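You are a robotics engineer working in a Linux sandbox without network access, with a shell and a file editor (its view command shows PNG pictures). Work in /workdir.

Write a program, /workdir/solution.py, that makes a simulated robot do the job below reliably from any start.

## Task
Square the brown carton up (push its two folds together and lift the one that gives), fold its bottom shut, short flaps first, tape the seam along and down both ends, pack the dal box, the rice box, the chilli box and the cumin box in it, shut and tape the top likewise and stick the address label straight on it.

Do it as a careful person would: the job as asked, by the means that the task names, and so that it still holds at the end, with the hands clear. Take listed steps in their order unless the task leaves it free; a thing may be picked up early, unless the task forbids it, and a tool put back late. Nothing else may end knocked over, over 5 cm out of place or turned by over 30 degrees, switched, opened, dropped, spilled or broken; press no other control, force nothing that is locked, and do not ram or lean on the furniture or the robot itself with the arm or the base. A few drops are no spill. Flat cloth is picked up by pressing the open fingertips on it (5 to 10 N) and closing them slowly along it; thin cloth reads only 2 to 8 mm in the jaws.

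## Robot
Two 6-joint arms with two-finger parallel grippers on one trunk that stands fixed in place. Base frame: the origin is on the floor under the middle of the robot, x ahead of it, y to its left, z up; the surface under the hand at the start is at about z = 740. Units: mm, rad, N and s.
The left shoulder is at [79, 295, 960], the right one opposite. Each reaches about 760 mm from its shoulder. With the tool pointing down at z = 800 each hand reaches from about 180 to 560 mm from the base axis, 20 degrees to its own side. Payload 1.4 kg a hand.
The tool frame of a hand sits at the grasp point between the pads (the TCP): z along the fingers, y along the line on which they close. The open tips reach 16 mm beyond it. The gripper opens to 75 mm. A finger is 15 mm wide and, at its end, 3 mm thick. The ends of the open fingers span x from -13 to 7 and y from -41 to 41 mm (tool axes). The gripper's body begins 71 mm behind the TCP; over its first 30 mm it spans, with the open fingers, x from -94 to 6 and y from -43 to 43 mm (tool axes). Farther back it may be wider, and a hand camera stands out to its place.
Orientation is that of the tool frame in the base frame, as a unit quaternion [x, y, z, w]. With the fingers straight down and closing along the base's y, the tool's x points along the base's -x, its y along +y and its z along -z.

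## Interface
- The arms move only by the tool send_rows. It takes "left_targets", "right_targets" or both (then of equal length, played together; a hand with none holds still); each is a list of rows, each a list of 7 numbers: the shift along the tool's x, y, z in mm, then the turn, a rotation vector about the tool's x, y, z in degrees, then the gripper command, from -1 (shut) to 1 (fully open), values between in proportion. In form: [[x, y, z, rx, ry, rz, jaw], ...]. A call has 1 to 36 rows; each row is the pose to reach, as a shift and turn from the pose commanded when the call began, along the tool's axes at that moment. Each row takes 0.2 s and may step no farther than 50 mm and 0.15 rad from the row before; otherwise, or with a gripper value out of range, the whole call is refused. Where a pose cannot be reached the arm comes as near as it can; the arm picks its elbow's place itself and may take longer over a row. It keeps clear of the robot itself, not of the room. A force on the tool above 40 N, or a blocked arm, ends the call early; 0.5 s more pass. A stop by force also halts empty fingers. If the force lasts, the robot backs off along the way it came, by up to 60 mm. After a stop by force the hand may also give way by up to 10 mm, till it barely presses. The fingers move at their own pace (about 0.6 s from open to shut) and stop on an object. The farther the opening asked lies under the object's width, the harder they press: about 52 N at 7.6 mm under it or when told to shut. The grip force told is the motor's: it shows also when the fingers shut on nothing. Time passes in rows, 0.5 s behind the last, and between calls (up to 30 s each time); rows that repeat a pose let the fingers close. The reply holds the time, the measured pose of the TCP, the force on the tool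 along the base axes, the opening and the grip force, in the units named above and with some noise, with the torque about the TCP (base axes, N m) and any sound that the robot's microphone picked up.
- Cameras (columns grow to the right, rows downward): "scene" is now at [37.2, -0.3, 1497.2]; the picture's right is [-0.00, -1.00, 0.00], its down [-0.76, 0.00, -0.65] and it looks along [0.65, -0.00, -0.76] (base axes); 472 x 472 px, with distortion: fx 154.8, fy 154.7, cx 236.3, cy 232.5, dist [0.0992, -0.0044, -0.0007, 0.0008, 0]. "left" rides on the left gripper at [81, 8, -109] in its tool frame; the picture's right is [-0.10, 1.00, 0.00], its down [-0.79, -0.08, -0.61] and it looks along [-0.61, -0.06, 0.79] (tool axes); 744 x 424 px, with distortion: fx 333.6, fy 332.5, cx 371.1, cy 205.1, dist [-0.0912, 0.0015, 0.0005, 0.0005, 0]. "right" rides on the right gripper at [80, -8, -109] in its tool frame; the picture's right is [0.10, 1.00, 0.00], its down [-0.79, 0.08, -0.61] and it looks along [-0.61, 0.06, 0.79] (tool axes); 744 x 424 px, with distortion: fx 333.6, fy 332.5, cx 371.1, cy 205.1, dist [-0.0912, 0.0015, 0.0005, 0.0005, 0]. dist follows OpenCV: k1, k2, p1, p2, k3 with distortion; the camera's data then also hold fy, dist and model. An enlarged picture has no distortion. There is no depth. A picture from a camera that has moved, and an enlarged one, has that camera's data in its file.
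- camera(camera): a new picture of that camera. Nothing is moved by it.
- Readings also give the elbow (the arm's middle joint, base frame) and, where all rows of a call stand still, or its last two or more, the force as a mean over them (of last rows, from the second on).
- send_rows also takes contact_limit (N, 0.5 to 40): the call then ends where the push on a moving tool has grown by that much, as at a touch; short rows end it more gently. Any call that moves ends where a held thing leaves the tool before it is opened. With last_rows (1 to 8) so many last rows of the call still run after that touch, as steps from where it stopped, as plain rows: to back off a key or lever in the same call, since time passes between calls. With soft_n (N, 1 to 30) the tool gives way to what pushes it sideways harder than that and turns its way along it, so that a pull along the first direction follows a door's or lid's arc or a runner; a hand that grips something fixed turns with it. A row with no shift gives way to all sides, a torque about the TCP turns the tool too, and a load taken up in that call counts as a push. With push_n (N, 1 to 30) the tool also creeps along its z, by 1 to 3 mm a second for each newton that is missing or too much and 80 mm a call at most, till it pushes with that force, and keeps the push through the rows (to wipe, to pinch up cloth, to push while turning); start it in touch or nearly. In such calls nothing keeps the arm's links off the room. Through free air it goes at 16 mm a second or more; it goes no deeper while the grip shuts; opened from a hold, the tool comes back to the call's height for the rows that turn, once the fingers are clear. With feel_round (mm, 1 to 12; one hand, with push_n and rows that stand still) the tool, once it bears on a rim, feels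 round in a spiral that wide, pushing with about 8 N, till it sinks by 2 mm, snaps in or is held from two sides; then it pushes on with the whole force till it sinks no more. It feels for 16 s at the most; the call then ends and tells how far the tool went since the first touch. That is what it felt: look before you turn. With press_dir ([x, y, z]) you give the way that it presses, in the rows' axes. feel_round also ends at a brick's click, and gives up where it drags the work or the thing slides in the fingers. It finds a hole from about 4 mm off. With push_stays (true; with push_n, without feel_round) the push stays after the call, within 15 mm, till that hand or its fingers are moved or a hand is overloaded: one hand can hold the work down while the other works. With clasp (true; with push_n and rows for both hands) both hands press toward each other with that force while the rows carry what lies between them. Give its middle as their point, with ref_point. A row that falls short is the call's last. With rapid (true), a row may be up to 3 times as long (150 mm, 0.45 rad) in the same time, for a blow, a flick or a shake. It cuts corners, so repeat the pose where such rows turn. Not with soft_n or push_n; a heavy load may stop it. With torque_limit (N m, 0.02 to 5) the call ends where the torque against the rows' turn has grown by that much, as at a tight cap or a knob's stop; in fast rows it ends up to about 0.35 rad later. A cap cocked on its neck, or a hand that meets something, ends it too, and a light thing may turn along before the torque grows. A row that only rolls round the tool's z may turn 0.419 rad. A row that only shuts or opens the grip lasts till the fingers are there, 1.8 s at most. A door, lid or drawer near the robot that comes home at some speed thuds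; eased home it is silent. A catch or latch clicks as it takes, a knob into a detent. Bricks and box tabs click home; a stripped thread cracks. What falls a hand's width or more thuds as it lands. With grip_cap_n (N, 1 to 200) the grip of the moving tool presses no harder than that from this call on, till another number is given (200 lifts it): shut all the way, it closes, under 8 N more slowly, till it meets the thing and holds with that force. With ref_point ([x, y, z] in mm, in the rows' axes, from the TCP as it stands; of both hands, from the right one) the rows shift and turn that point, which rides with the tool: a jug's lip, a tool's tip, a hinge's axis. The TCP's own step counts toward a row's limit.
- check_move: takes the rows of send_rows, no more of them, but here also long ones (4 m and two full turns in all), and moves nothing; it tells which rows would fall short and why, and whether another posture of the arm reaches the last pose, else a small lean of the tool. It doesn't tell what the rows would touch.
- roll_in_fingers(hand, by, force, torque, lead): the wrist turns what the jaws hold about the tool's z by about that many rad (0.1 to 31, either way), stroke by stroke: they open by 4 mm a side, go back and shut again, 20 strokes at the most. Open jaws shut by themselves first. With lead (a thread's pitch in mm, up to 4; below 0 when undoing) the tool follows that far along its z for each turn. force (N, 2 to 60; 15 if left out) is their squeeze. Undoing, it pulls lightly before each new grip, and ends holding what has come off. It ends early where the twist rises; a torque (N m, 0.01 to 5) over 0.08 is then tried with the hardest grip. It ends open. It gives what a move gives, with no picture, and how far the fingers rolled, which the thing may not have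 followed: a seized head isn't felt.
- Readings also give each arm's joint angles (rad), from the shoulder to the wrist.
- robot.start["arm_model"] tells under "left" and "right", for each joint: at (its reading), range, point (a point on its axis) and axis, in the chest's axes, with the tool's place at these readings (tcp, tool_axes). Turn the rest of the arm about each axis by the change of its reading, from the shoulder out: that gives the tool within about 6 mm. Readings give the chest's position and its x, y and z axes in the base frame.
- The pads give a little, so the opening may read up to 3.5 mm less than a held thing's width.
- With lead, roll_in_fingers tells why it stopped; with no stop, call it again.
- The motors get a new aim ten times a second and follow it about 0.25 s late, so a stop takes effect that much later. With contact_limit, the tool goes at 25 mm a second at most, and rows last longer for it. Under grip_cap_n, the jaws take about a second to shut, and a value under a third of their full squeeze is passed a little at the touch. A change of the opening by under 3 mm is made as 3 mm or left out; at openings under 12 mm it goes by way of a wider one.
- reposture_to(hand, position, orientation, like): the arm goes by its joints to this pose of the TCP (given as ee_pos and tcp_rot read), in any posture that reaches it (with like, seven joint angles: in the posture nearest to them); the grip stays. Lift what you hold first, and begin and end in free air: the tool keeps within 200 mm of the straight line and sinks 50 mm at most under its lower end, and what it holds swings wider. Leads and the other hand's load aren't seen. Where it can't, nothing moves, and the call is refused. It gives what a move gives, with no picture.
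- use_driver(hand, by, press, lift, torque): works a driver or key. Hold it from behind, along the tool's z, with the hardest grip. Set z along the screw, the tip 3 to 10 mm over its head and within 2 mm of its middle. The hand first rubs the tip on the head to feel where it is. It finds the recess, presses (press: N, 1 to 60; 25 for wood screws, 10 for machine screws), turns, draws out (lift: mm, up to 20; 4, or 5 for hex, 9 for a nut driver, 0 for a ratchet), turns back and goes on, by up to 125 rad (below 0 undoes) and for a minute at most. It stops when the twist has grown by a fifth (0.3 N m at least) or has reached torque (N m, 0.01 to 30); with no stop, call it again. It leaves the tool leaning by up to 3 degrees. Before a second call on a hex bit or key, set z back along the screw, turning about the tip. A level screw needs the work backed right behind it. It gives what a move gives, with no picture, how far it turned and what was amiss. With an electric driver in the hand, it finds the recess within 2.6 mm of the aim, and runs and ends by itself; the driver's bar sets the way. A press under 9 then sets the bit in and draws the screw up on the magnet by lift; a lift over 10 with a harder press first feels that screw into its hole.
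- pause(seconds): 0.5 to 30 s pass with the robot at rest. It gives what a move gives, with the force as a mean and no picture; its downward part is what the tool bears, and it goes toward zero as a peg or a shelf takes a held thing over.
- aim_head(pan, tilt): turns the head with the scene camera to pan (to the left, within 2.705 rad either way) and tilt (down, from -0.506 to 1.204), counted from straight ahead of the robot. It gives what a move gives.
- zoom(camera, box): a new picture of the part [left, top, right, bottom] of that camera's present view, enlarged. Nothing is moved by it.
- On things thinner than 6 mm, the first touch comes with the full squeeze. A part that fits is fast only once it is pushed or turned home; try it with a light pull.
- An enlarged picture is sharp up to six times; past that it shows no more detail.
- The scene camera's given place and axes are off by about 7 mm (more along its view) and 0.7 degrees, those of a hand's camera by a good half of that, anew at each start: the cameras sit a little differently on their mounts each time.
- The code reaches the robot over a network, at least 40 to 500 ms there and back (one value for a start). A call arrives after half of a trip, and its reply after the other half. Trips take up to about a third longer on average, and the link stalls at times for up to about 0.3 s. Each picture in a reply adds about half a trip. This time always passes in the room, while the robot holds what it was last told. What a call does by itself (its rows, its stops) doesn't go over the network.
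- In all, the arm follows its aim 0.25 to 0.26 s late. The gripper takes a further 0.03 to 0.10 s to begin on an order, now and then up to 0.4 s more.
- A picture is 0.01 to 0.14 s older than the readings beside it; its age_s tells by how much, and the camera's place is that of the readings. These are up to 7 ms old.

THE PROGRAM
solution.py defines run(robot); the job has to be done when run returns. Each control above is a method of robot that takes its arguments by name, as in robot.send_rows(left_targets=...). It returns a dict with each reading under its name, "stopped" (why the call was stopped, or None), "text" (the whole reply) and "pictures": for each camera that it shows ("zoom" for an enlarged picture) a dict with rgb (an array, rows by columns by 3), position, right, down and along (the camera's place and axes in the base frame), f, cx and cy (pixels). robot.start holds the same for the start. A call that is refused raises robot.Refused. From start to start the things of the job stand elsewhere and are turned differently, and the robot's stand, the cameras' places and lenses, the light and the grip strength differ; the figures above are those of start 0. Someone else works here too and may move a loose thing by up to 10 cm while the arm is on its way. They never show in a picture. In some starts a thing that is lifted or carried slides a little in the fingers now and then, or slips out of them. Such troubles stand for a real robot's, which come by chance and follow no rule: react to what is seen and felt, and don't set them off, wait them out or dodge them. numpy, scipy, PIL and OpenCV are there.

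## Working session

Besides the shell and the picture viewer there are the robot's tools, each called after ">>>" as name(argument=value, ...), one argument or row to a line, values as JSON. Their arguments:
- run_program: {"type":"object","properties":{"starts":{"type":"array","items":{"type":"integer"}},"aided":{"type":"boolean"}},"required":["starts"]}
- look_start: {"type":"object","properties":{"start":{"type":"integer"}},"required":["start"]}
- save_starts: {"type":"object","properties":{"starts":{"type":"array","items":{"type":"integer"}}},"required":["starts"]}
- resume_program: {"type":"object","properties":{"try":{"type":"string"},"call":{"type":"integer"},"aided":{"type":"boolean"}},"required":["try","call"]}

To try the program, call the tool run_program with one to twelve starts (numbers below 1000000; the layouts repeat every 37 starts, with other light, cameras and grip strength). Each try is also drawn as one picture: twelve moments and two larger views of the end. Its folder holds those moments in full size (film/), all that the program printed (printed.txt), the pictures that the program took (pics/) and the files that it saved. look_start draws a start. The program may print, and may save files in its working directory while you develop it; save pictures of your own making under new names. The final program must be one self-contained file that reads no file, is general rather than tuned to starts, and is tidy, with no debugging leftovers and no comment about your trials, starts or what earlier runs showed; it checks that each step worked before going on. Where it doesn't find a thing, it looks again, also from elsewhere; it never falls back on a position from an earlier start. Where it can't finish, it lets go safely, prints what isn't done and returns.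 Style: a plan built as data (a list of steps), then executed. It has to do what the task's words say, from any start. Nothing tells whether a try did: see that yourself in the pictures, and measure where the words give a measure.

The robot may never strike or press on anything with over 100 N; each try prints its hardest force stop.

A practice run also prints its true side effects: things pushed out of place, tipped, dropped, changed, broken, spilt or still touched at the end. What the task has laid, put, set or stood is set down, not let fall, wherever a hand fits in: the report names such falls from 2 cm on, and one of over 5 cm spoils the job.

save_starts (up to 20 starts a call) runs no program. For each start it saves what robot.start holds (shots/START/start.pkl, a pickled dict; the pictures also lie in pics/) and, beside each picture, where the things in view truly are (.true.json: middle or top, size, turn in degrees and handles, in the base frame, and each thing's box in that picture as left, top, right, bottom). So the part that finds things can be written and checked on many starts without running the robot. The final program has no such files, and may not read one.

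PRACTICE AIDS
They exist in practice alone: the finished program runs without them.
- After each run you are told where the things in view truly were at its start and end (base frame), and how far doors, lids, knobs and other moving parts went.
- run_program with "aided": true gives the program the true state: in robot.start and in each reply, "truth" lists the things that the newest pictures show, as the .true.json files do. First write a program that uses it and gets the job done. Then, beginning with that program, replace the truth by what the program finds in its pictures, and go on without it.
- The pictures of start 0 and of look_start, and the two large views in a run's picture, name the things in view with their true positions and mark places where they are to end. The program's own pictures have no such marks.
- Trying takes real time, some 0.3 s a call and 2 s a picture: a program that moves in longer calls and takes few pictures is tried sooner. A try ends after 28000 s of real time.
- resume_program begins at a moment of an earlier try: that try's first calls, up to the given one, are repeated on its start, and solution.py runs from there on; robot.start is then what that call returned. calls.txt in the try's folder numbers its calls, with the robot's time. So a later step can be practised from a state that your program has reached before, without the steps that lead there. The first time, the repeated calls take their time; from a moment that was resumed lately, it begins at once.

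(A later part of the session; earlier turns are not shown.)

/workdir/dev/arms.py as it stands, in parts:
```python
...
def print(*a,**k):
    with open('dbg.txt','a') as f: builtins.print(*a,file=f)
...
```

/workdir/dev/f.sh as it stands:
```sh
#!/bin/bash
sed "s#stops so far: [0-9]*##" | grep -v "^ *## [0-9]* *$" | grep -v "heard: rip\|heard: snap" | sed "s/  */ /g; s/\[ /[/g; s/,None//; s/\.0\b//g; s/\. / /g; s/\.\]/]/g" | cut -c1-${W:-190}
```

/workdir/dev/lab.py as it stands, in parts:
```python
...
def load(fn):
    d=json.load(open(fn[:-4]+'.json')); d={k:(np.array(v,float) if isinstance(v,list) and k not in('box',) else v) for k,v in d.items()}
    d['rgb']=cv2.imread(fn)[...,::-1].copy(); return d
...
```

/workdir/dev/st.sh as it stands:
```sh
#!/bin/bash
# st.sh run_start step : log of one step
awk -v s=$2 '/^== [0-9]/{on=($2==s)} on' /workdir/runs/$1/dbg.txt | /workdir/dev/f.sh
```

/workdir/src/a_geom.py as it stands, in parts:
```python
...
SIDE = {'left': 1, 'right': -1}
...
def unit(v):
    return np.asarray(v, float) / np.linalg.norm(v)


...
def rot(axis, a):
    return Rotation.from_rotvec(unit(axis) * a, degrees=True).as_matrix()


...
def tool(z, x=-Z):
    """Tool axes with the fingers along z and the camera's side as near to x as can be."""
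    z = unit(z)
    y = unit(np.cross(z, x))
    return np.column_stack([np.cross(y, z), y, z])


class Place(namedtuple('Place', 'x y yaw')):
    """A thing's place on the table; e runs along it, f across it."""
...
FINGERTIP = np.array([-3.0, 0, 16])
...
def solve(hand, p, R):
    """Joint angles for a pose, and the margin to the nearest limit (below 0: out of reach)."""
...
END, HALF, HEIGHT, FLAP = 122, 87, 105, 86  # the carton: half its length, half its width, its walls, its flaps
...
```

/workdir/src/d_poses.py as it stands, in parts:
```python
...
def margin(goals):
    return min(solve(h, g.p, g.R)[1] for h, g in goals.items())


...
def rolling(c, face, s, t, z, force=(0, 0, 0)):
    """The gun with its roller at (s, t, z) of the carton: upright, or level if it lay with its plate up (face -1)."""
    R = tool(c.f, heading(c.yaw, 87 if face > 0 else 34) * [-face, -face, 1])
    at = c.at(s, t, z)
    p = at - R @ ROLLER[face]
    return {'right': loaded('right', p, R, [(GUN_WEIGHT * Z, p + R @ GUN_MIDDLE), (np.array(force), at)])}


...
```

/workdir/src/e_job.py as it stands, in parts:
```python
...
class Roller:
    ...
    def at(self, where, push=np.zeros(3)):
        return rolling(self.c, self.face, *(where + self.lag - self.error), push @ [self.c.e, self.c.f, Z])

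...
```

```bash
cd /workdir; cat src/c_eyes.py src/bc_models.py
```

```text
# ---------------------------------------------------------------- finding the things

ANY_YAW = (0, 45, 90, 135)


def carton_in(view, shape, yaw):
    blobs = view.blobs(view.mask('brown'), 10, 10)[:2]
    found = best(view.match(blob, model, (yaw, yaw + 30, yaw - 30)) for blob in blobs for model in CARTON[shape])
    return found if shape == 'lying' else turned_to(found, yaw)


def box_in(view, name, spread, fallen):
    """The box as it stands. One that has fallen may also lie on its side or stand on its end."""
    length, width, height = BOXES[name]
    sizes = [(length, width, height)] + [(length, height, width), (height, width, length)] * fallen
    for blob, size in product(view.blobs(view.mask(BOX_COLOURS[name]), 14), sizes):
        m = view.match(hull(blob), cuboid(size, TABLE + size[2], spread), ANY_YAW)
        yield m._replace(score=m.score - 0.03 * (size != sizes[0]), joints=Box(name, *size))


def handles_in(view, model):
    return [view.match(blob, model, ANY_YAW) for blob in view.blobs(view.mask('red'), 4)]


def guns_in(view):
    """Handles with a roll of tape ahead. The joint of each is how far the gun is turned about its handle."""
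    for blob in view.blobs(view.mask('red'), 4):
        m = best(view.match(blob, handle(HANDLE_TOP, 1, length), ANY_YAW) for length in ((115, 15), (65, 10)))
        for end in (m.place.moved(turn=turn).moved(-m.joints[1] / 2) for turn in (0, 180) if m.score > 0.45):
            if share(view, 'orange', end, (140, 260), (-80, 80), 780).mean() < 0.07:
                continue
            if share(view, 'red', end, (182, 212), (-42, -12), 797).mean() > 0.6:
                yield m._replace(place=end.moved(HANDLE_GRIP[1]), joints=0)
                continue
            whole = view.draw([block(end, (-20, 320), (-90, 90), (TABLE, 840))]) & (view.mask('orange') | view.mask('red'))
            fit = best(view.match(ndimage.binary_closing(whole, iterations=2), GUN[roll], [end.yaw])._replace(joints=roll) for roll in GUN)
            yield fit._replace(place=fit.place.moved(HANDLE_GRIP[-1] - HANDLE_GRIP[1])) if fit.joints == 180 else fit


def labels_in(view, top):
    return [view.match(hull(blob), cuboid((114, 76, 1), top, 1), ANY_YAW) for blob in view.blobs(view.mask('white'), 7)]


def turned_to(match, yaw):
    """The match, turned by half a turn if that brings it nearer to the yaw."""
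    return match._replace(place=match.place._replace(yaw=yaw + wrap(match.place.yaw - yaw, 180))) if match.score else match


def share(view, colour, place, s, t, z):
    """For each s along the place, how much of the stretch t across it has that colour."""
    points = place.points(np.stack(np.meshgrid(np.arange(*s, 2), np.arange(*t, 2), [z], indexing='ij'), -1)[:, :, 0])
    return view.sample(view.mask(colour), points).mean(1)


class Eyes:
    def __init__(self, rig):
        self.rig = rig
        self.fix, self.grey, self.wide, self.edges, self.fixed = np.zeros(6), None, None, None, None
        self.gun_face, self.gun_edge, self.gun_rise = 1, 0, 0
        self.fallen = set()

    def view(self, hand):
        return View(self.rig.call('camera', camera=hand)['pictures'][hand])

    def turn_head(self, pan=0, tilt=0.95):
        self.rig.call('aim_head', pan=pan, tilt=tilt)
        self.wide = self.rig.call('camera', camera='scene')['pictures']['scene']

    def zoom(self, point, half):
        """An enlarged view of the scene camera, that many mm to each side of the point."""
        lens = Lens(self.wide, self.fix)
        ray = (lens.project(point) - lens.centre) / lens.f
        size = np.array(self.wide['rgb'].shape[1::-1])
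        middle = np.clip(lens.centre + lens.f * ray * (1 + self.wide['dist'][0] * (ray @ ray)), 10, size - 10)
        reach = half * lens.f * (1 + 0.8 * (ray @ ray)) / np.linalg.norm(point - lens.position)
        box = [int(edge) for edge in (*np.maximum(middle - reach, 0), *np.minimum(middle + reach, size))]
        return View(self.rig.call('zoom', camera='scene', box=box)['pictures']['zoom'], self.fix, self.grey)

    def searches(self, z, hand):
        """Sets of views of the whole table: straight ahead, with the head turned, and from a hand above it."""
        over_table = lambda: [self.zoom(np.array([500, y, z]), 340) for y in (-430, 0, 430)]
        yield over_table()
        for pan in (0.7, -0.7):
            self.turn_head(pan)
            views = over_table()
            self.turn_head()
            yield views
        views = []
        for x, y in ((330, 520), (420, 300), (420, 80)) if hand else ():
            self.rig.swing({hand: eased(hand, np.array([x, y * SIDE[hand], 1090]), tool(-Z, -X))}, hold=2)
            views.append(self.view(hand))
        if hand:
            self.rig.rest(hand)
        yield views

    def find(self, what, finder, guess, middle, half, least, hand=None, beyond=25):
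        """Looks where the thing was, and then everywhere. A thing found elsewhere gets a closer look."""
        on_table = lambda view: best(m for m in finder(view) if m.score > least and not self.edges.lack(m.place, POINT, -beyond))
        closer = lambda place: on_table(self.zoom(place.at(*middle), half))
        found = closer(guess) if guess else NO_MATCH
        if found.score and found.place.distance(guess) < 60:
            return found
        if not found.score:
            found = next(filter(lambda m: m.score, (best(map(on_table, views)) for views in self.searches(middle[2], hand))), None)
        if found is None:
            raise Trouble('cannot find the ' + what)
        return next(m for m in (closer(found.place), found) if m.score)

    def map_table(self):
        view = View(self.wide, self.fix)
        top, fixed, grey = table_map(view)
        self.edges, self.fixed, self.grey = Room(~top), Room(fixed), view.grey + grey

    def calibrate(self):
        """Finds how the scene camera sits on the head: the flat carton has to lie in one place however the head is turned."""
        self.turn_head()
        self.map_table()
        for attempt in range(3):
            c, sights = self.carton(None, 'lying').place, []
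            for pan, tilt in ((1.1, 1.2), (0, 0.55), (-1.1, 1.2), (0, 0.95)):
                self.turn_head(pan, tilt)
                view = self.zoom(c.at(-85, 0, TABLE), 290)
                sights.append((view.picture, carton_in(view, 'lying', c.yaw)))
            sights = [(picture, m) for picture, m in sights if m.score > 0.85 and m.place.distance(c) < 45]
            if len(sights) == 4:
                break

        def miss(x, tolerance):
            parts = lying(Place(*x[6:9]), 2)
            rims = [robust(Lens(picture, x[:6]).outside(m.outline, parts) + x[9], tolerance) / 3 for picture, m in sights]
            return np.concatenate([*rims, x[:6] / [0.4, 0.4, 0.4, 4, 4, 6], x[9:] / 2])

        x = np.r_[self.fix, c, 0]
        for tolerance in (20, 5, 1.5):
            x = least_squares(miss, x, args=(tolerance,)).x
        self.fix = x[:6]
        self.map_table()

    def carton(self, guess, shape):
        yaw = guess.yaw if guess else 85
        middle, half = ((-65, 0, 780), 320) if shape == 'lying' else ((0, 0, 860), 260)
        return self.find('carton', lambda view: [carton_in(view, shape, yaw)], guess, middle, half, 0.8)

    def box(self, name, guess):
        """The place of the box, and its size as it lies."""
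        found = self.find(name + ' box', lambda view: box_in(view, name, 1, name in self.fallen), guess, (0, 0, 775), 170, 0.7, 'left')
        return found.place, found.joints

    def box_below(self, name, guess):
        """The same as the left hand sees it from just above, or no place."""
        matches = box_in(self.view('left'), name, 4, name in self.fallen)
        found = best(m for m in matches if m.score > 0.55 and m.place.distance(guess) < 130)
        return turned_to(found, guess.yaw).place, found.joints

    def packed(self, name, c):
        """Looks into the carton with the left hand."""
        length, width, height = BOXES[name]
        self.rig.swing(peering(c.at(*SLOTS[name][:2], 1085)), hold=2)
        seen = share(self.view('left'), BOX_COLOURS[name], c, (-END, END), (-HALF, HALF), TABLE + height + 8).mean()
        return seen * 4 * END * HALF > length * width / 10

    def gun(self, guess):
        """The place at which the handle is gripped, headed toward the roll."""
        found = self.find('tape gun', guns_in, guess, (40, 0, 775), 280, 0.57, 'right', 200)
        self.gun_face, self.gun_edge, self.gun_rise = 1 if found.joints == 0 else -1, round(sin(found.joints)), 0
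        return found.place

    def gun_below(self, guess, spread):
        """The gun as the right hand sees it from above, or None. Its handle may rest on something."""
        model = handle(HANDLE_TOP + self.gun_rise, spread, HANDLE_LENGTH[self.gun_face])
        found = best(m for m in handles_in(self.view('right'), model) if m.score > 0.7 and m.place.distance(guess) < 160)
        if found.score:
            rise = found.joints[0] - HANDLE_TOP
            self.gun_rise = rise * (rise > 20)
            return turned_to(found, guess.yaw).place.moved(HANDLE_GRIP[self.gun_face] - found.joints[1] / 2)

    def label(self, guess):
        found = self.find('label', lambda view: labels_in(view, LABEL_TOP), guess, (0, 0, LABEL_TOP), 150, 0.8, 'right')
        return turned_to(found, bearing(found.place.at() - arm_base('right'))).place

    def bare_seam(self, c, side):
        """The positions along the seam that no tape covers."""
        cover = share(self.zoom(c.at(z=FACE[side]), 170), 'orange', c, (-110, 111), (-5, 6), FACE[side])
        return np.arange(-110, 111, 2)[cover < 0.7]

    def taped_end(self, c, side):
        """How far the tape reaches down the right end without a break, as the right hand sees it."""
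        z = FACE[side] - 10
        self.rig.swing(facing_end(c, z, 70), facing_end(c, z), hold=2)
        view = self.view('right')
        record(self.rig, 'end', (tuple(c), side))
        self.rig.move(facing_end(c, z, 70))
        self.rig.rest('right')
        wall = c.points(np.array([[(-END, t, z + dz) for t in range(-60, 61, 2)] for dz in range(40, -130, -2)]))
        taped = view.sample(view.mask('orange'), wall).sum(1) > 12
        log('   end', 2 * max((len(list(rows)) for covered, rows in groupby(taped) if covered), default=0))
        return 2 * max((len(list(rows)) for covered, rows in groupby(taped) if covered), default=0)

    def held_label(self, place):
        """Where the label will come to lie, to judge by its free edge, which rests on the carton. None if there is none."""
        view = self.zoom(place.at(z=FACE['top']), 150)
        record(self.rig, 'held label', tuple(place))
        grid = np.stack(np.meshgrid(np.arange(-20, 115), np.arange(-75, 76), [FACE['top'] + 1], indexing='ij'), -1)[:, :, 0]
        white = cv2.morphologyEx(np.uint8(view.sample(view.mask('white'), place.points(grid)) > 0.5), cv2.MORPH_OPEN, np.ones((2, 2)))
        points = grid[white > 0][:, :2]
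        if len(points) > 800:
            near, far = (points[np.argmax(points @ [1, way])] for way in (-0.5, 0.5))
            edge = np.array([points[points[:, 1] == t].max(0) for t in np.arange(near[1] + 5, far[1] - 4) if t in points[:, 1]])
            if len(edge) > 40:
                return place.moved(*(near + far) / 2, np.degrees(np.arctan(np.polyfit(edge[:, 1], edge[:, 0], 1)[0]))).moved(-57)

    def stuck_label(self, c):
        view = self.zoom(c.at(z=FACE['top']), 190)
        return turned_to(best(m for m in labels_in(view, FACE['top'] + 2) if m.score > 0.7 and m.place.distance(c) < 80), c.yaw).place


# ---------------------------------------------------------------- what the things look like

# parts(place, *joints) gives convex parts, of which the first few may show only faintly and the last few hide the others;
# a joint has a usual value and a spread
Model = namedtuple('Model', 'parts joints faint hiding', defaults=[0, 0])


def block(place, s, t, z):
    return place.points(list(product(s, t, z)))


def upright(top):
    """The carton with the side to be shut at that height. Its joints are its near, far, left and right flap, and its shear."""
    def parts(c, near, far, left, right, shear):
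        flap = lambda a: ((0, top), (FLAP * sin(a), top + FLAP * cos(a)))
        local = [list(product((-END, END), (-HALF, HALF), (TABLE, top))),
                 *[[(s, way * (HALF - d), z) for s in (3 - END, END - 3) for d, z in flap(a)] for way, a in ((-1, near), (1, far))],
                 *[[(way * (END - d), t, z) for t in (3 - HALF, HALF - 3) for d, z in flap(a)] for way, a in ((1, left), (-1, right))]]
        return [c.points(np.array(part) @ [X, [sin(shear), cos(shear), 0], Z]) for part in local]
    return parts


def lying(c, angle):
    """The carton on its long wall, with its short walls raised by the angle."""
    angle = np.clip(angle, -5, 125)
    layers = ((0, 4), (0, 11), (-172 * cos(angle), 6 + 172 * sin(angle)))
    return [c.points([(s + shift, t, TABLE + z) for s in (-121, 121) for t in (-137, 137) for shift, z in layers])]


UP, AJAR, DOWN, LOOSE, RIGID = (0, 2), (55, 8), (89, 0.3), (0, 10), (0, 0.3)
CARTON = {'lying': [Model(lying, [angle]) for angle in ((2, 0.3), (35, 10), (80, 10))],
          'stand': [Model(upright(FACE['bottom']), [UP, UP, UP, UP, (shear, 10)]) for shear in (0, -20, 20)],
          'bottom ajar': [Model(upright(FACE['bottom']), [UP, UP, *short, LOOSE]) for short in product((DOWN, UP), repeat=2)],
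          'open': [Model(upright(FACE['top']), [UP, UP, UP, UP, RIGID])],
          **{side: [Model(upright(FACE[side]), [*long, DOWN, DOWN, RIGID]) for long in ((DOWN, DOWN), *product((AJAR, UP), repeat=2))]
             for side in FACE}}
BOX_COLOURS = {'dal': 'yellow', 'rice': 'blue', 'chilli': 'red', 'cumin': 'green'}


def cuboid(size, top, spread):
    """A block, and its top face, which keeps its colour best. It may seem to lie higher or lower."""
    s, t = np.outer(size[:2], [-0.5, 0.5])
    return Model(lambda place, z: [block(place, s, t, (z - size[2], z)), block(place, s, t, (z,))], [(top, spread)], 1)


def handle(top, spread, length):
    return Model(lambda place, z, long: [block(place, (-long / 2, long / 2), (-10, 10), (z - 32, z))], [(top, spread), length])


def whole_gun(roll, pitch):
    """Roll of tape, handle, roller and, if it lies on top, the plate. The gun is turned about its handle, which slopes by the pitch."""
    drum = lambda s, t, radius: [(s + radius * cos(a), t + radius * sin(a), z) for a in range(0, 360, 20) for z in (-24, 24)]
    plate = [[(s, t, -28) for s, t in ((24, 14), (24, -41), (124, -41), (200, 30), (194, 40))]] * (roll == 180)
    local = [np.array(part) @ (rot(Y, -pitch) @ rot(X, roll)).T
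             for part in (drum(102, -27, 53), list(product((-95, 35), (-10, 10), (-16, 16))), drum(196, 33, 12), *plate)]
    rise = TABLE + 3 * abs(cos(roll)) - np.vstack(local)[:, 2].min()
    return Model(lambda place: [place.points(part + rise * Z) for part in local], [], hiding=len(plate))


GUN = {roll: whole_gun(roll, pitch) for roll, pitch in ((180, 3), (90, 20), (-90, 7))}
HANDLE_TOP, LABEL_TOP = 785, 815
HANDLE_LENGTH = {1: (125, 2), -1: (95, 5)}  # as it shows with the hub up (face 1) and with the plate up
HANDLE_GRIP = {1: 95, -1: 88}  # from its free end
```

```bash
cd /workdir; cat src/a_geom.py; cat dev/dbg.py dev/real.py dev/full.py | head -150; nproc
```

```text
"""Squares up a flat carton, tapes its bottom, packs four boxes, tapes the top and labels it."""
import re
from collections import namedtuple
from itertools import groupby, product

import cv2
import numpy as np
from scipy import ndimage
from scipy.optimize import least_squares
from scipy.spatial.transform import Rotation

# ---------------------------------------------------------------- geometry (mm, N; angles in degrees)

X, Y, Z = np.eye(3)
TABLE = 740.0
SIDE = {'left': 1, 'right': -1}
HANDS = tuple(SIDE)


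def unit(v):
    return np.asarray(v, float) / np.linalg.norm(v)


def sin(a):
    return np.sin(np.radians(a))


def cos(a):
    return np.cos(np.radians(a))


def wrap(a, period=360):
    return (a + period / 2) % period - period / 2


def rot(axis, a):
    return Rotation.from_rotvec(unit(axis) * a, degrees=True).as_matrix()


def heading(a, dip=0):
    """Unit vector that points to the compass angle a and dips under the horizontal."""
    return np.array([cos(a) * cos(dip), sin(a) * cos(dip), -sin(dip)])


def bearing(v):
    return np.degrees(np.arctan2(v[1], v[0]))


def tool(z, x=-Z):
    """Tool axes with the fingers along z and the camera's side as near to x as can be."""
    z = unit(z)
    y = unit(np.cross(z, x))
    return np.column_stack([np.cross(y, z), y, z])


class Place(namedtuple('Place', 'x y yaw')):
    """A thing's place on the table; e runs along it, f across it."""

    @property
    def e(self):
        return heading(self.yaw)

    @property
    def f(self):
        return heading(self.yaw - 90)

    def at(self, s=0, t=0, z=0):
        return np.array([self.x, self.y, z]) + s * self.e + t * self.f

    def points(self, local):
        return self.at() + np.asarray(local, float) @ [self.e, self.f, Z]

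    def moved(self, s=0, t=0, turn=0):
        return Place(*self.at(s, t)[:2], self.yaw + turn)

    def toward(self, other, part):
        return Place(*(np.array(self) + part * (np.array(other) - np.array(self))))

    def distance(self, other):
        return np.hypot(self.x - other.x, self.y - other.y)

    def local(self, points):
        d = np.asarray(points, float)[..., :2] - self[:2]
        return np.stack([d @ self.e[:2], d @ self.f[:2]], -1)


# ---------------------------------------------------------------- the arms' model

LOW = np.degrees([-2.583, -1.535, 0.035, -1.535, 0.035, -2.059])
HIGH = np.degrees([3.019, 2.059, 3.054, 1.535, 3.106, 2.059])
UPPER, FORE, KINK, LINK = 264.0, 252.25, 13.76, 73.9
WRIST_TO_TCP = np.array([44.0, 0, 166.5])
FINGERTIP = np.array([-3.0, 0, 16])
STIFFNESS = np.array([80, 80, 80, 10, 10, 10]) * 1000.0  # N mm per rad


def arm_base(hand):
    return np.array([60.0, 300 * SIDE[hand], 960])


def chain(hand, q):
    """TCP, tool axes and the (point, axis) of each joint."""
    s, base = SIDE[hand], arm_base(hand)
    plane = rot(Z, -s * q[0])
    along = lambda a: plane @ [sin(a), 0, cos(a)]
    pitch = q[1] + q[2] + q[3]
    shoulder = base + plane @ [20, 0, 0]
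    elbow = shoulder + UPPER * along(q[1])
    fore = elbow + FORE * along(q[1] + q[2] - KINK)
    wrist = fore + LINK * along(pitch)
    link = plane @ rot(Y, pitch)
    R = link @ rot(X, -s * (q[4] - 90)) @ rot(Z, -s * q[5])
    joints = [(base, -s * Z), (shoulder, plane[:, 1]), (elbow, plane[:, 1]), (fore, plane[:, 1]),
              (wrist, -s * link[:, 0]), (wrist, -s * R[:, 2])]
    return wrist + R @ WRIST_TO_TCP, R, joints


def solve(hand, p, R):
    """Joint angles for a pose, and the margin to the nearest limit (below 0: out of reach)."""
    s = SIDE[hand]
    wrist = p - R @ WRIST_TO_TCP - arm_base(hand)
    M = rot(Z, bearing(wrist)).T @ R
    pitch = wrap(np.degrees(np.arctan2(M[0, 2], M[2, 2])) - 135) + 135
    bend = -np.degrees(np.arcsin(np.clip(M[1, 2], -1, 1)))
    roll = bearing(((rot(Y, pitch) @ rot(X, bend)).T @ M)[:, 0])
    r, z = np.hypot(*wrist[:2]) - 20 - LINK * sin(pitch), wrist[2] - LINK * cos(pitch)
    span = np.hypot(r, z)
    elbow = np.degrees(np.arccos(np.clip((span ** 2 - UPPER ** 2 - FORE ** 2) / (2 * UPPER * FORE), -1, 1)))
    lift = np.degrees(np.arctan2(r, z) - np.arctan2(FORE * sin(elbow), UPPER + FORE * cos(elbow)))
    q = np.array([-s * bearing(wrist), lift, elbow + KINK, pitch - lift - elbow - KINK, 90 - s * bend, -s * roll])
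    return q, min((q - LOW).min(), (HIGH - q).min(), (UPPER + FORE - span) / 2)


Goal = namedtuple('Goal', 'p R gap', defaults=[None])


def loaded(hand, p, R, loads, gap=None):
    """The command that keeps the soft arm at (p, R) while it exerts the (force, point) loads."""
    q, margin = solve(hand, p, R)
    p0, R0, joints = chain(hand, q)
    torque = np.array([sum(np.cross(at - point, force) @ axis for force, at in loads) for point, axis in joints])
    p1, R1, _ = chain(hand, np.clip(q + np.degrees(torque / STIFFNESS), LOW + 1.5, HIGH - 1.5))
    return Goal(p1, R1, gap)


def touch(hand, tip, R, force=(0, 0, 0), gap=None):
    """Goal that puts the fingertips at tip, pushing with that force."""
    return loaded(hand, tip - R @ FINGERTIP, R, [(np.asarray(force, float), tip)], gap)


class Trouble(Exception):
    """A step did not work."""


class Slipped(Trouble):
    """What a hand carried has left its fingers."""


# ---------------------------------------------------------------- the things

END, HALF, HEIGHT, FLAP = 122, 87, 105, 86  # the carton: half its length, half its width, its walls, its flaps
FACE = {'bottom': TABLE + HEIGHT + FLAP - 2, 'top': TABLE + HEIGHT}  # height of the side that is being shut
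BOXES = {'dal': (100, 50, 66), 'rice': (100, 50, 66), 'chilli': (85, 45, 60), 'cumin': (85, 45, 60)}
Box = namedtuple('Box', 'name length width height')
# ======== development hooks
import os, pickle, glob, builtins, traceback
np.set_printoptions(suppress=True, linewidth=200)
def log(*a):
    with open('dbg.txt', 'a') as f: builtins.print(*a, file=f)
def T(rig, name):
    for t in rig.state.get('truth', []):
        if t['name'] == name: return t
def cstate(rig):
    o = {}
    for t in rig.state.get('truth', []):
        n = t['name']
        if n.startswith('brown'):
            n = ''.join(w[0] for w in n.split()[2:]) or 'C'
            o[n] = t['now'] if 'now' in t else (t.get('centre', t.get('top')), t.get('yaw'), t.get('tilt'))
    return ' '.join('%s:%s' % (k, str(o[k]).replace('.0', '').replace(' ', '')) for k in (('i',) if 'i' in o else ('C',)) + ('lw','lbf','rbf','fbf','bbf','ltf','rtf','ftf','btf') if k in o and (k in 'iC' or min(abs(o[k]), abs(o[k] - 90)) > 2.2))
def rep(rig, tag='', hands=HANDS):
    o = []
    for h in hands:
        p, R = rig.pose(h)
        if np.linalg.norm(p - REST[h].p) < 30: continue
        o.append('%s tip%s e%s F%s g%.0f' % (h[0], rig.tip(h).round().astype(int), (p - rig.aim[h].p).round().astype(int), np.round(rig.state[h + '_contact_force']).astype(int), rig.gap(h)))
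    log('%s t=%.0f' % (tag, rig.state['time']), ' | '.join(o), cstate(rig))
_send, _call = Rig.send, Rig.call
def send(self, rows, options):
    for h in rows[0]:
        ms = [solve(h, *r[h][:2]) for r in rows]; k = int(np.argmin([m[1] for m in ms]))
        if ms[k][1] < 0.3: log('  !! reach', h, k, len(rows), rows[k][h].p.round(), ms[k][0].round(), round(ms[k][1], 1), [f.name + ':%d' % f.lineno for f in traceback.extract_stack()[-5:-2]])
    try: _send(self, rows, options)
    finally: save_state(self)
def call(self, name, **a):
    if name == 'reposture_to': log('  !! resync', a['hand'], (self.pose(a['hand'])[0] - REST[a['hand']].p).round())
    r = _call(self, name, **a); NCALL[0] += 1
    extra = [l for l in r['text'].split('\n') if l and not l.startswith(('time','left_','right_','chest','head pan','left joints','right joints','stops so far'))]
    if name in ('send_rows', 'pause') and (extra or r['stopped']): log('  ##', round(r['time']), ' '.join(extra)[:330 if 'reach' in r['text'] else 70])
    return r
Rig.send, Rig.call = send, call
JOB = [None]; NCALL = [0]
def key(s): return np.r_[s['left_ee_pos'], s['right_ee_pos']]
def save_state(rig):
    d = {k: v for k, v in vars(JOB[0]).items() if k not in ('rig', 'eyes', 'loads')}; E = JOB[0].eyes
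    if JOB[0].spot is not None and not os.path.exists('rooms.pkl'): pickle.dump((E.edges.free, E.fixed.free, E.wide), open('rooms.pkl', 'wb'))
    e = {k: v for k, v in vars(E).items() if k not in ('rig', 'edges', 'fixed', 'wide') and not k.startswith('_')}
    with open('state2.pkl', 'ab') as f: pickle.dump((rig.state['time'], key(rig.state), pack(rig.aim), pack(d), pack(e)), f)
def pack(v):
    if isinstance(v, (Place, Goal, Box)): return ('@', type(v).__name__, tuple(v))
    if isinstance(v, dict): return {k: pack(x) for k, x in v.items()}
    if isinstance(v, list): return [pack(x) for x in v]
    return v
def unpack(v):
    if isinstance(v, tuple) and len(v) == 3 and isinstance(v[0], str) and v[0] == '@': return globals()[v[1]](*v[2])
    if isinstance(v, dict): return {k: unpack(x) for k, x in v.items()}
    if isinstance(v, list): return [unpack(x) for x in v]
    return v
def states(fn):
    with open(fn, 'rb') as f:
        while True:
            try: yield pickle.load(f)
            except EOFError: return
def restore(job):
    JOB[0] = job; s = job.rig.state; best = None
    if s['time'] == 0: return
    for fn in sorted(glob.glob('/workdir/runs/*/state2.pkl'))[::-1]:
        for e in states(fn):
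            if -0.01 < s['time'] - e[0] < 4 and np.abs(e[1] - key(s)).max() < 3 and (best is None or e[0] > best[0]): best = e; src = fn
        if best and abs(best[0] - s['time']) < 0.01: break
    if best:
        job.rig.aim = unpack(best[2]); vars(job).update(unpack(best[3])); vars(job.eyes).update(unpack(best[4]))
        E = job.eyes; E.edges, E.fixed = Room.__new__(Room), Room.__new__(Room); E.edges.free, E.fixed.free, E.wide = pickle.load(open(src.replace('state2', 'rooms'), 'rb'))
    log('restored', best and best[0], s['time'])

def guarded(f):
    def run(robot):
        try: f(robot)
        except Exception: log(traceback.format_exc()[-200:].replace('\n', ' '))
        try: robot.camera(camera='scene')
        except Exception: pass
    return run
def record(rig, name, info):
    pic = dict(list(rig.state['pictures'].values())[0]); pic['rgb'] = cv2.imencode('.png', pic['rgb'])[1]; E = JOB[0].eyes
    with open('looks.pkl', 'ab') as f: pickle.dump(dict(name=name, info=info, pic=pic, truth={t['name']: t for t in rig.state.get('truth', [])}, time=rig.state['time'], poses={h: rig.pose(h) for h in HANDS}, fix=E.fix, grey=E.grey), f)
def truth_place(rig, what, yaw, shape=None):
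    t = T(rig, {'carton': 'brown carton inside', 'tape gun': 'red tape gun', 'label': 'address label'}.get(what, what))
    if t is None: return None
    if what == 'carton':
        p = Place(*t['top'][:2], yaw + wrap(t['yaw'] - yaw, 180)); return p.moved(t=44.5) if shape == 'lying' else p
    if what == 'tape gun': return Place(*t['centre'][:2], yaw + wrap(t['yaw'] - yaw)).moved(*((-55, 17) if t['tilt'] < 90 else (-62, -17)))
    return Place(*t['centre'][:2], yaw + wrap(t['yaw'] + 90 * (what == 'label') - yaw, 180))
def compare(rig, what, place, note, shape=None, tol=7):
    tol += 8 * what.endswith('box')
    tp = place and truth_place(rig, what, place.yaw, shape); e = np.r_[tp.local(place.at()), place.yaw - tp.yaw].round() if tp else None
    with open('err.txt', 'a') as f: builtins.print(round(rig.state['time']), what, shape, note, place and np.round(place), e, file=f)
    if place is None or tp and (np.abs(e) > [tol, tol, 3]).any(): log('   ?eye', what, shape, note, place and np.round(place), 'err', e)
def patch_eyes():
    find, cm, bb, gb, cal, srch = Eyes.find, Eyes.carton, Eyes.box_below, Eyes.gun_below, Eyes.calibrate, Eyes.searches
    def f(self, what, finder, guess, *a):
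        m = find(self, what, finder, guess, *a); shape = getattr(self, '_shape', None) if what == 'carton' else None
        record(self.rig, what, ('scene', guess and tuple(guess), shape))
        if self.fix.any(): compare(self.rig, what, m.place, '%.2f %s' % (m.score, m.joints[1:] if isinstance(m.joints, Box) else np.round(m.joints)), shape)
        if guess and m.place.distance(guess) > 30: log('   moved', what, np.round(guess), np.round(m.place))
        return m
    def c(self, guess, shape): self._shape = shape; return cm(self, guess, shape)
    def b(self, name, guess):
        p = bb(self, name, guess); record(self.rig, name + ' box', ('left', tuple(guess), None)); compare(self.rig, name + ' box', p[0], 'hand %s' % str(p[1] and p[1][1:]), tol=14); return p
    def g(self, guess, spread):
        p = gb(self, guess, spread); record(self.rig, 'tape gun', ('right', tuple(guess), None)); compare(self.rig, 'tape gun', p, 'hand%d rise %d' % (spread, self.gun_rise), tol=14 + spread); return p
    def k(self): cal(self); log('   fix', self.fix.round(2))
    def s(self, z, hand):
        for n, v in enumerate(srch(self, z, hand)):
            if n or JOB[0].spot: log('   search', n, z, hand)
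            yield v
    Eyes.find, Eyes.carton, Eyes.box_below, Eyes.gun_below, Eyes.calibrate, Eyes.searches = f, c, b, g, k, s
patch_eyes()
def gun_true(rig):
    t = T(rig, 'red tape gun')
    if t is None or 'handles' not in t: return None
    p, R = rig.pose('right'); F = JOB[0].eyes.gun_face; u0, w0 = R[:, 0], -F * R[:, 2]; G0 = np.column_stack([u0, np.cross(u0, w0), w0]); c = np.array(t['centre'], float)
    def f(x):
        G = Rotation.from_rotvec(x).as_matrix() @ G0
        return np.r_[G @ [-93.5, 17, 0] - (t['handles'][0] - c), 1.5 * (np.degrees(np.arccos(G[2, 2])) - t['tilt']), (G[:2, 0] @ [-sin(t['yaw']), cos(t['yaw'])]) * 90, x * 2]
    G = Rotation.from_rotvec(least_squares(f, np.zeros(3)).x).as_matrix() @ G0
    return c + G @ [141, 50, 0], p + R @ ROLLER[F]
def grep(job, tag, pic=False):
    rig = job.rig
    if pic and PICS: job.eyes.zoom(job.carton.at(0, 0, 870), 260)
    rep(rig, tag)
    if 10 < rig.gap('right') < 35 and rig.pose('right')[0][2] > 900:
        g = gun_true(rig)
        if g: log('      roller true', truec(job).local(g[0]).round(), round(g[0][2]), 'err', (g[0] - g[1]).round())
def truec(job): return truth_place(job.rig, 'carton', job.carton.yaw) or job.carton
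PICS = True
print = lambda *a: log('>>', *a)
def run(robot):
    job = Job(robot); restore(job); first = getattr(job, 'step', 0) + (0 if not hasattr(job, 'done') else job.done)
    if 'FIRSTSTEP'.isdigit(): first = int('FIRSTSTEP')
    for k, (what, step, *args) in list(enumerate(PLAN))[first:LAST]:
        job.step, job.done = k, 0
        log('==', k, what, 'call', NCALL[0], 't=%.0f' % job.rig.state['time'])
        if not work(job, step, args):
            work(job, Job.back_off, []); log('== GAVE UP'); return
        if k == 0: log('== spot', np.round(job.spot), 'flat', np.round(job.flat_spot), 'park', np.round(job.gun_park))
        job.done = 1; job.rig.pause(0.5); save_state(job.rig)
    log('== END', 't=%.0f' % job.rig.state['time'])
LAST = int('LASTSTEP')
2
```

```bash
cd /workdir; cat dev/ed.py; cat dev/cal.py | head -20; cat > /tmp/t1.py <<'E'
exec(open('dev/cal.py').read())
def best_m(c,z,roll,h,out=0,dz=-0.08):
    s=SIDE[h]; tip=c.at(s*(END+out),0,z); r=[]
    for slant in np.arange(0.0,0.6,0.02):
        axis=unit(slant*c.f+dz*Z-s*c.e); R=rot(axis,-s*roll)@tool(axis,c.f)
        q,m=solve(h,tip-R@FINGERTIP,R); r.append((round(m,1),round(slant,2),q.round()))
    f=[x for x in r if x[0]>7]
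    return f[0] if f else max(r,key=lambda x:x[0])
for c in (Place(431,-28,81),Place(384,23,89),Place(440,30,92),Place(410,-20,85),Place(470,50,95),Place(420,50,100)):
    print(c)
    for roll,z in ((8,855),(20,855),(35,908),(175,908),(188,814)):
        print('  ',roll,best_m(c,z,roll,'right'),best_m(c,z,roll,'left')[:2])
E
python3 /tmp/t1.py
```

```text
import re
def sub(fn, old, new, count=1):
    s = open(fn).read(); assert old in s, old[:60]; open(fn, 'w').write(s.replace(old, new, count))
def between(fn, a, b, new):
    s = open(fn).read(); i = s.index(a); j = s.index(b, i + 1); open(fn, 'w').write(s[:i] + new + s[j:])
exec(open('dev/lab.py').read())
import time
def calib(views,ms):
    model=CARTON['flat'][0]
    def miss(x): 
        parts=model.parts(Place(*x[6:9]))
        return np.concatenate([robust(Lens(v.picture,x[:6]).outside(m.outline,parts)+x[9],tol)/3 for v,m in zip(views,ms)]+[x[:6]/[.4,.4,.4,4,4,6],[(x[9]-.5)/.3]])
    x=np.r_[np.zeros(6),ms[0].place,.5]
    for tol in (20,5,1.5): x=least_squares(miss,x).x
    return x
def tplace(d,shape,yaw):
    t=d['truth'].get('brown carton inside')
    if t is None: return None
    p=Place(*t['top'][:2],yaw+wrap(t['yaw']-yaw,180))
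    return p.moved(t=44.5) if shape in('flat','tube','lying') else p
def show(v,m,mask,size=300):
    rgb=np.exp(v.colour[...,:1]+v.grey[0])*np.ones(3); im=np.ascontiguousarray(np.uint8(np.clip(rgb*(1-.5*v.dark[...,None])*np.where(mask[...,None],[1.2,.8,.5],1),0,255)))
    if m.score:
        for part in m.model.parts(m.place,*m.joints): cv2.polylines(im,[cv2.convexHull(np.int32(np.clip(v.project(part),-9999,9999)))],True,(0,255,255),1)
        for p in m.outline.astype(int): im[p[1],p[0]]=(255,0,255)
Place(x=431, y=-28, yaw=81)
   8 (np.float64(8.0), np.float64(0.06), array([  -4.,   41.,  149.,  -73.,   10., -109.])) (np.float64(8.5), np.float64(0.24))
   20 (np.float64(8.0), np.float64(0.06), array([ -3.,  38., 149., -70.,  10., -97.])) (np.float64(7.4), np.float64(0.22))
   35 (np.float64(8.0), np.float64(0.06), array([ -3.,  20., 149., -52.,  10., -82.])) (np.float64(7.4), np.float64(0.22))
   175 (np.float64(7.1), np.float64(0.08), array([ -6.,  33., 132., -44.,   9.,  55.])) (np.float64(7.8), np.float64(0.26))
   188 (np.float64(8.0), np.float64(0.1), array([ -6.,  56., 128., -67.,  10.,  71.])) (np.float64(7.7), np.float64(0.26))
Place(x=384, y=23, yaw=89)
   8 (np.float64(8.4), np.float64(0.06), array([   5.,   41.,  151.,  -76.,   10., -108.])) (np.float64(6.5), np.float64(0.24))
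   20 (np.float64(7.2), np.float64(0.04), array([   5.,   37.,  150.,  -67.,    9., -100.])) (np.float64(7.2), np.float64(0.22))
   35 (np.float64(7.3), np.float64(0.04), array([  5.,  19., 149., -48.,   9., -85.])) (np.float64(7.2), np.float64(0.22))
   175 (np.float64(7.4), np.float64(0.08), array([  3.,  32., 133., -46.,   9.,  56.])) (np.float64(7.2), np.float64(0.26))
   188 (np.float64(7.3), np.float64(0.08), array([  3.,  56., 128., -65.,   9.,  69.])) (np.float64(7.1), np.float64(0.26))
Place(x=440, y=30, yaw=92)
   8 (np.float64(7.9), np.float64(0.1), array([   5.,   43.,  135.,  -61.,   10., -110.])) (np.float64(8.6), np.float64(0.2))
   20 (np.float64(7.9), np.float64(0.1), array([  5.,  41., 135., -59.,  10., -97.])) (np.float64(7.4), np.float64(0.18))
   35 (np.float64(7.9), np.float64(0.1), array([  5.,  28., 135., -45.,  10., -82.])) (np.float64(7.4), np.float64(0.18))
   175 (np.float64(7.3), np.float64(0.12), array([  3.,  40., 116., -37.,   9.,  56.])) (np.float64(7.6), np.float64(0.22))
   188 (np.float64(7.2), np.float64(0.12), array([  3.,  60., 111., -52.,   9.,  68.])) (np.float64(7.5), np.float64(0.22))
Place(x=410, y=-20, yaw=85)
   8 (np.float64(8.5), np.float64(0.12), array([  -2.,   41.,  152.,  -77.,   11., -108.])) (np.float64(8.3), np.float64(0.18))
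   20 (np.float64(7.3), np.float64(0.1), array([ -3.,  37., 151., -69.,   9., -99.])) (np.float64(7.1), np.float64(0.16))
   35 (np.float64(7.3), np.float64(0.1), array([ -3.,  18., 151., -50.,   9., -84.])) (np.float64(7.1), np.float64(0.16))
   175 (np.float64(7.4), np.float64(0.14), array([ -5.,  31., 135., -47.,   9.,  56.])) (np.float64(7.5), np.float64(0.2))
   188 (np.float64(7.3), np.float64(0.14), array([ -5.,  56., 130., -66.,   9.,  69.])) (np.float64(7.4), np.float64(0.2))
Place(x=470, y=50, yaw=95)
   8 (np.float64(8.3), np.float64(0.12), array([   7.,   47.,  124.,  -54.,   10., -109.])) (np.float64(7.7), np.float64(0.18))
   20 (np.float64(7.1), np.float64(0.1), array([   7.,   45.,  122.,  -48.,    9., -100.])) (np.float64(7.8), np.float64(0.18))
   35 (np.float64(7.1), np.float64(0.1), array([  7.,  34., 122., -35.,   9., -85.])) (np.float64(7.8), np.float64(0.18))
   175 (np.float64(7.8), np.float64(0.14), array([  6.,  47., 103., -32.,  10.,  57.])) (np.float64(7.1), np.float64(0.2))
   188 (np.float64(7.7), np.float64(0.14), array([  6.,  64.,  98., -45.,  10.,  70.])) (np.float64(7.9), np.float64(0.22))
Place(x=420, y=50, yaw=100)
   8 (np.float64(8.6), np.float64(0.2), array([   8.,   44.,  134.,  -63.,   11., -108.])) (np.float64(7.6), np.float64(0.12))
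   20 (np.float64(7.5), np.float64(0.18), array([  8.,  42., 132., -56.,  10., -99.])) (np.float64(7.3), np.float64(0.1))
   35 (np.float64(7.5), np.float64(0.18), array([  8.,  29., 132., -42.,  10., -84.])) (np.float64(7.3), np.float64(0.1))
   175 (np.float64(7.9), np.float64(0.22), array([  6.,  41., 114., -39.,  10.,  57.])) (np.float64(7.3), np.float64(0.14))
   188 (np.float64(7.8), np.float64(0.22), array([  6.,  61., 109., -53.,  10.,  70.])) (np.float64(7.2), np.float64(0.14))
```

```bash
cd /workdir; grep -h -A1 '^touch' runs/09[01]_*/dbg.txt | grep 'roller true' | sed 's/.*err //' | tr -d '[].' | awk '{printf "%s ", $1}'; echo; for r in runs/091_*; do echo $r $(grep -h -E '^(slid|bridge|near 10|near 45|near 55)' $r/dbg.txt | sed -E 's/ t=[0-9]+//; s/l tip.*\| r/r/; s/ F\[.*g0//; s/ i:\(/ /; s/ltf.*//' | tr -s ' ' | cut -c1-75 | head -2); done; cat > /tmp/t1.py <<'E'
exec(open('dev/cal.py').read())
for c in (Place(407,-27,83),Place(390,0,90),Place(449,54,95),Place(470,30,90)):
  for face in (1,-1):
    print(c,face,[[round(margin(rolling(c,face,-25,t,z)),0) for z in (top+45,top-30)] for top in (845,929) for t in (-181,-156,116,166)])
E
python3 /tmp/t1.py | sed 's/np.float64//g; s/[()]//g; s/\.0//g'
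```

```text
4 -3 -5 -2 0 14 41 23 13 11 3 3 2 3 1 3 -3 12 9 -2 1 1 8 13 6 29 16 12 7 7 10 9 6 9 -3 -4 -5 -4 12 16 
runs/091_start19 slid r tip[469 91 853] e[ 2 -4 2] [444,21,748],93,None) bridge r tip[465 95 821] e[ 46 45 102] [444,21,748],93,None)
runs/091_start20
runs/091_start21 slid r tip[482 94 854] e[ 2 -3 4] [446,29,749],86,None) bridge r tip[479 100 822] e[ 52 52 110] [446,29,748],86,None) rtf:106.9 ftf
runs/091_start22 slid r tip[480 101 855] e[ 3 -6 4] [452,36,748],96,None) bridge r tip[475 108 820] e[ 44 44 107] [452,36,748],96,None)
runs/091_start23
runs/091_start25 slid r tip[460 85 853] e[-1 -4 3] [436,23,748],90,None) bridge r tip[455 93 828] e[ 45 50 110] [436,24,748],91,None)
runs/091_start26
runs/091_start27 slid r tip[466 97 856] e[ 2 -4 5] [436,32,748],91,None) bridge r tip[462 100 819] e[ 47 47 102] [436,32,748],91,None)
runs/091_start4 slid r tip[478 94 855] e[ 1 -3 4] [451,25,748],91,None) bridge r tip[473 98 824] e[ 46 46 109] [451,26,748],91,None)
runs/091_start8 slid r tip[486 70 897] e[35 -4 44] [425,43,748],103,None) slid r tip[499 99 899] e[33 -3 47] [441,72,748],103,None)
Placex=407, y=-27, yaw=83 1 [[2, 1], [1, 1], [43, 33], [48, 36], [1, 2], [1, 1], [43, 43], [48, 48]]
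Placex=407, y=-27, yaw=83 -1 [[1, 1], [1, 1], [27, 3], [28, 9], [1, 1], [1, 1], [44, 29], [49, 30]]
Placex=390, y=0, yaw=90 1 [[1, 1], [1, 1], [46, 33], [51, 36], [1, 1], [1, 1], [46, 46], [49, 51]]
Placex=390, y=0, yaw=90 -1 [[1, 1], [4, 2], [27, 5], [29, 10], [1, 1], [7, 6], [46, 29], [49, 31]]
Placex=449, y=54, yaw=95 1 [[14, 14], [18, 18], [52, 41], [34, 46], [14, 14], [18, 18], [32, 51], [15, 33]]
Placex=449, y=54, yaw=95 -1 [[5, 1], [7, 2], [32, 16], [37, 22], [24, 7], [25, 9], [50, 34], [54, 38]]
Placex=470, y=30, yaw=90 1 [[11, 11], [16, 16], [50, 41], [35, 46], [11, 11], [16, 16], [32, 50], [16, 33]]
Placex=470, y=30, yaw=90 -1 [[6, 2], [7, 1], [31, 15], [36, 22], [24, 8], [25, 9], [50, 33], [53, 38]]
```

```bash
cd /workdir; W=190 dev/st.sh 091_start8 17 | head -14; grep -E 'carton open' runs/091_start8/err.txt | tail -3; W=190 dev/st.sh 091_start21 17 | head -6; W=190 dev/st.sh 091_start21 18 | head -6;  W=190 dev/st.sh 091_start4 18 | head -4
```

```text
== 17 fold the short flaps of the top call 621 t=1498
span 172 t=1508 l tip[401 86 895] e[11 6 10] F[0 4 3] g0 | r tip[402 -85 896] e[6 -5 10] F[-2 -3 3] g0 i:([419,3,748],92) lw:87.7 ltf:43 rtf:34.9
short t=1524 l tip[400 62 833] e[13 -10 19] F[0 -1 3] g0 | r tip[406 -55 842] e[13 17 27] F[-1 2 5] g0 i:([419,3,748],92) lw:87.7 ltf:110.8 rtf:98.8
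slid t=1538 l tip[398 66 828] e[11 -7 15] F[1 -1 3] g0 | r tip[486 70 897] e[35 -4 44] F[0 -6 8] g0 i:([425,43,748],103) ltf:66.4 rtf:96.9 btf:-4.9
 ## 1542 , the hardest at 84 N stopped in row 14 (right hand): t
>> Trouble: a move ended early: stopped in row 14 (right hand): the force on the tool passed its limit at 84 N (the readings are from after the stop); the commanded pose is now the measured 
 ## 1543 , the hardest at 84 N
 ## 1545 , the hardest at 84 N
 ## 1546 , the hardest at 84 N
 ## 1551 , the hardest at 84 N
 !! resync right [4 -0 8]
 ## 1553 , the hardest at 84 N
 ## 1555 , the hardest at 84 N
 ## 1557 , the hardest at 84 N
1652 carton open 0.89 [-1.  0.  0. -6.  0.] [438.  89. 107.] [-0.  4.  0.]
1677 carton open 0.90 [-1. -0.  0.  0.  0.] [454.  29.  91.] [2. 4. 1.]
1701 carton open 0.87 [ 0.  0.  0. -2. -0.] [421.  30.  93.] [3. 5. 1.]
== 17 fold the short flaps of the top call 671 t=1630
span 243 t=1640 l tip[476 135 904] e[35 38 20] F[-4 18 8] g0 | r tip[491 -108 903] e[49 -44 19] F[-2 -18 6] g0 i:([501,14,749],94) ftf:4.1
spread t=1652 l tip[377 28 915] e[32 -6 16] F[5 -1 1] g0 | r tip[586 0 928] e[-11 2 6] F[-4 -1 1] g0 i:([486,15,749],90) ftf:-21.5 btf:-9
clasped t=1672 l tip[494 144 816] e[12 33 0] F[-1 13 0] g0 | r tip[489 -118 817] e[8 -31 1] F[-1 -13 0] g50 i:([487,14,749],89)
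rolled t=1676 l tip[463 160 815] e[24 29 -8] F[3 13 -3] g0 | r tip[443 -100 821] e[0 -25 -3] F[-2 -13 -2] g50 i:([449,29,751],86)
down t=1677 l tip[464 160 815] e[25 29 6] F[0 14 1] g0 | r tip[442 -101 817] e[0 -25 8] F[-3 -12 1] g50 i:([448,30,749],85)
== 18 fold the long flaps of the top call 702 t=1742
near 10 t=1748 l tip[377 50 915] e[-22 -9 -16] F[-5 0 1] g0 | r tip[478 100 821] e[66 51 111] F[-1 -3 20] g0 i:([446,30,748],86) ltf:92.8 rtf:106.9 ftf:11.2
near 45 t=1750 l tip[412 47 895] e[-6 -19 16] F[-6 -1 5] g0 | r tip[478 100 821] e[69 50 111] F[0 -4 20] g0 i:([446,30,748],86) ltf:92.9 rtf:106.8 ftf:45.7
near 55 t=1752 l tip[413 47 892] e[-4 -20 30] F[-12 5 12] g0 | r tip[478 100 821] e[70 50 111] F[1 -2 18] g0 i:([446,30,748],86) ltf:93 rtf:106.9 ftf:47.8
drawn t=1760 l tip[422 53 885] e[3 -6 11] F[-1 0 1] g0 | r tip[474 -119 949] e[0 2 -2] F[4 0 -1] g0 i:([450,-71,748],69) ltf:85.7 rtf:81.9 ftf:23.3
long t=1774 l tip[366 49 781] e[1 1 2] F[-1 0 0] g0 | r tip[537 9 890] e[-6 -2 2] F[-1 0 0] g0 i:([528,10,748],106) ltf:85.4 rtf:81.5 ftf:22.2
== 18 fold the long flaps of the top call 419 t=1067
near 10 t=1073 l tip[372 40 909] e[-24 -13 -19] F[-9 1 0] g0 | r tip[472 98 824] e[60 46 111] F[1 -4 20] g0 i:([451,26,748],91) ltf:101.1 rtf:107 ftf:14.8
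near 45 t=1076 l tip[401 38 888] e[-15 -25 12] F[-8 -1 6] g0 | r tip[471 97 823] e[62 45 110] F[2 -3 20] g0 i:([451,26,748],91) ltf:101.3 rtf:107 ftf:56.6
near 55 t=1077 l tip[406 38 878] e[-8 -27 19] F[-7 -1 6] g0 | r tip[471 97 823] e[62 45 110] F[1 -4 21] g0 i:([451,26,748],91) ltf:101.3 rtf:107 ftf:69.9
```

```bash
cd /workdir; W=170 dev/st.sh 091_start25 24 | head -12; ls runs/091_start25/pics | tail -22 | tr '\n' ' '; grep -E '^ *(85[6-9]|86[0-9]|870)' runs/091_start25/calls.txt | cut -c1-60; python3 - <<'E'
import json,glob
for s in (25,):
    for f in glob.glob('/workdir/shots/%d/**/*scene*.true.json'%s,recursive=True):
        d=json.load(open(f)); d=d['things'] if isinstance(d,dict) and 'things' in d else d
        for t in d:
            if 'label' in t['name']: print({k:v for k,v in t.items() if k!='box'})
E
```

```text
== 24 stick the label on call 855 t=2233
label None t=2256 r tip[389 2 886] e[0 0 2] F[0 0 1] g0 i:([432,28,748],-92)
label None t=2287 r tip[391 1 888] e[1 0 3] F[0 -1 0] g0 i:([432,28,748],-92)
label None t=2317 r tip[390 1 887] e[1 -1 2] F[0 0 0] g0 i:([432,28,748],-92)
>> Trouble: could not take the label
 search 0 815 right
 search 1 815 right
 search 2 815 right
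label None t=2368 r tip[389 4 889] e[0 1 4] F[0 -1 0] g0 C:([519,25,792],-92,90)
 search 0 815 right
 search 1 815 right
 search 2 815 right
977_zoom.json 977_zoom.png 978_zoom.json 978_zoom.png 980_scene.json 980_scene.png 981_zoom.json 981_zoom.png 989_zoom.json 989_zoom.png 993_zoom.json 993_zoom.png 994_zoom.json 994_zoom.png 995_zoom.json 995_zoom.png 996_zoom.json 996_zoom.png 998_scene.json 998_scene.png 999_zoom.json 999_zoom.png 856 2233.8 s zoom
857 2236.2 s zoom
858 2240.7 s send_rows
859 2242.9 s send_rows
860 2244.9 s send_rows
861 2248.1 s send_rows
862 2249.4 s send_rows
863 2253.2 s send_rows
864 2256.2 s send_rows
865 2256.6 s zoom
866 2259.0 s send_rows
867 2260.5 s send_rows
868 2266.1 s send_rows
869 2266.6 s zoom
870 2271.2 s send_rows
{'name': 'address label', 'centre': [759.0, -388.0, 815.0], 'size': [76.0, 114.0, 0.0], 'yaw': -89.0, 'tilt': 0, 'foot_top_z': [814.0, 816.0]}
```

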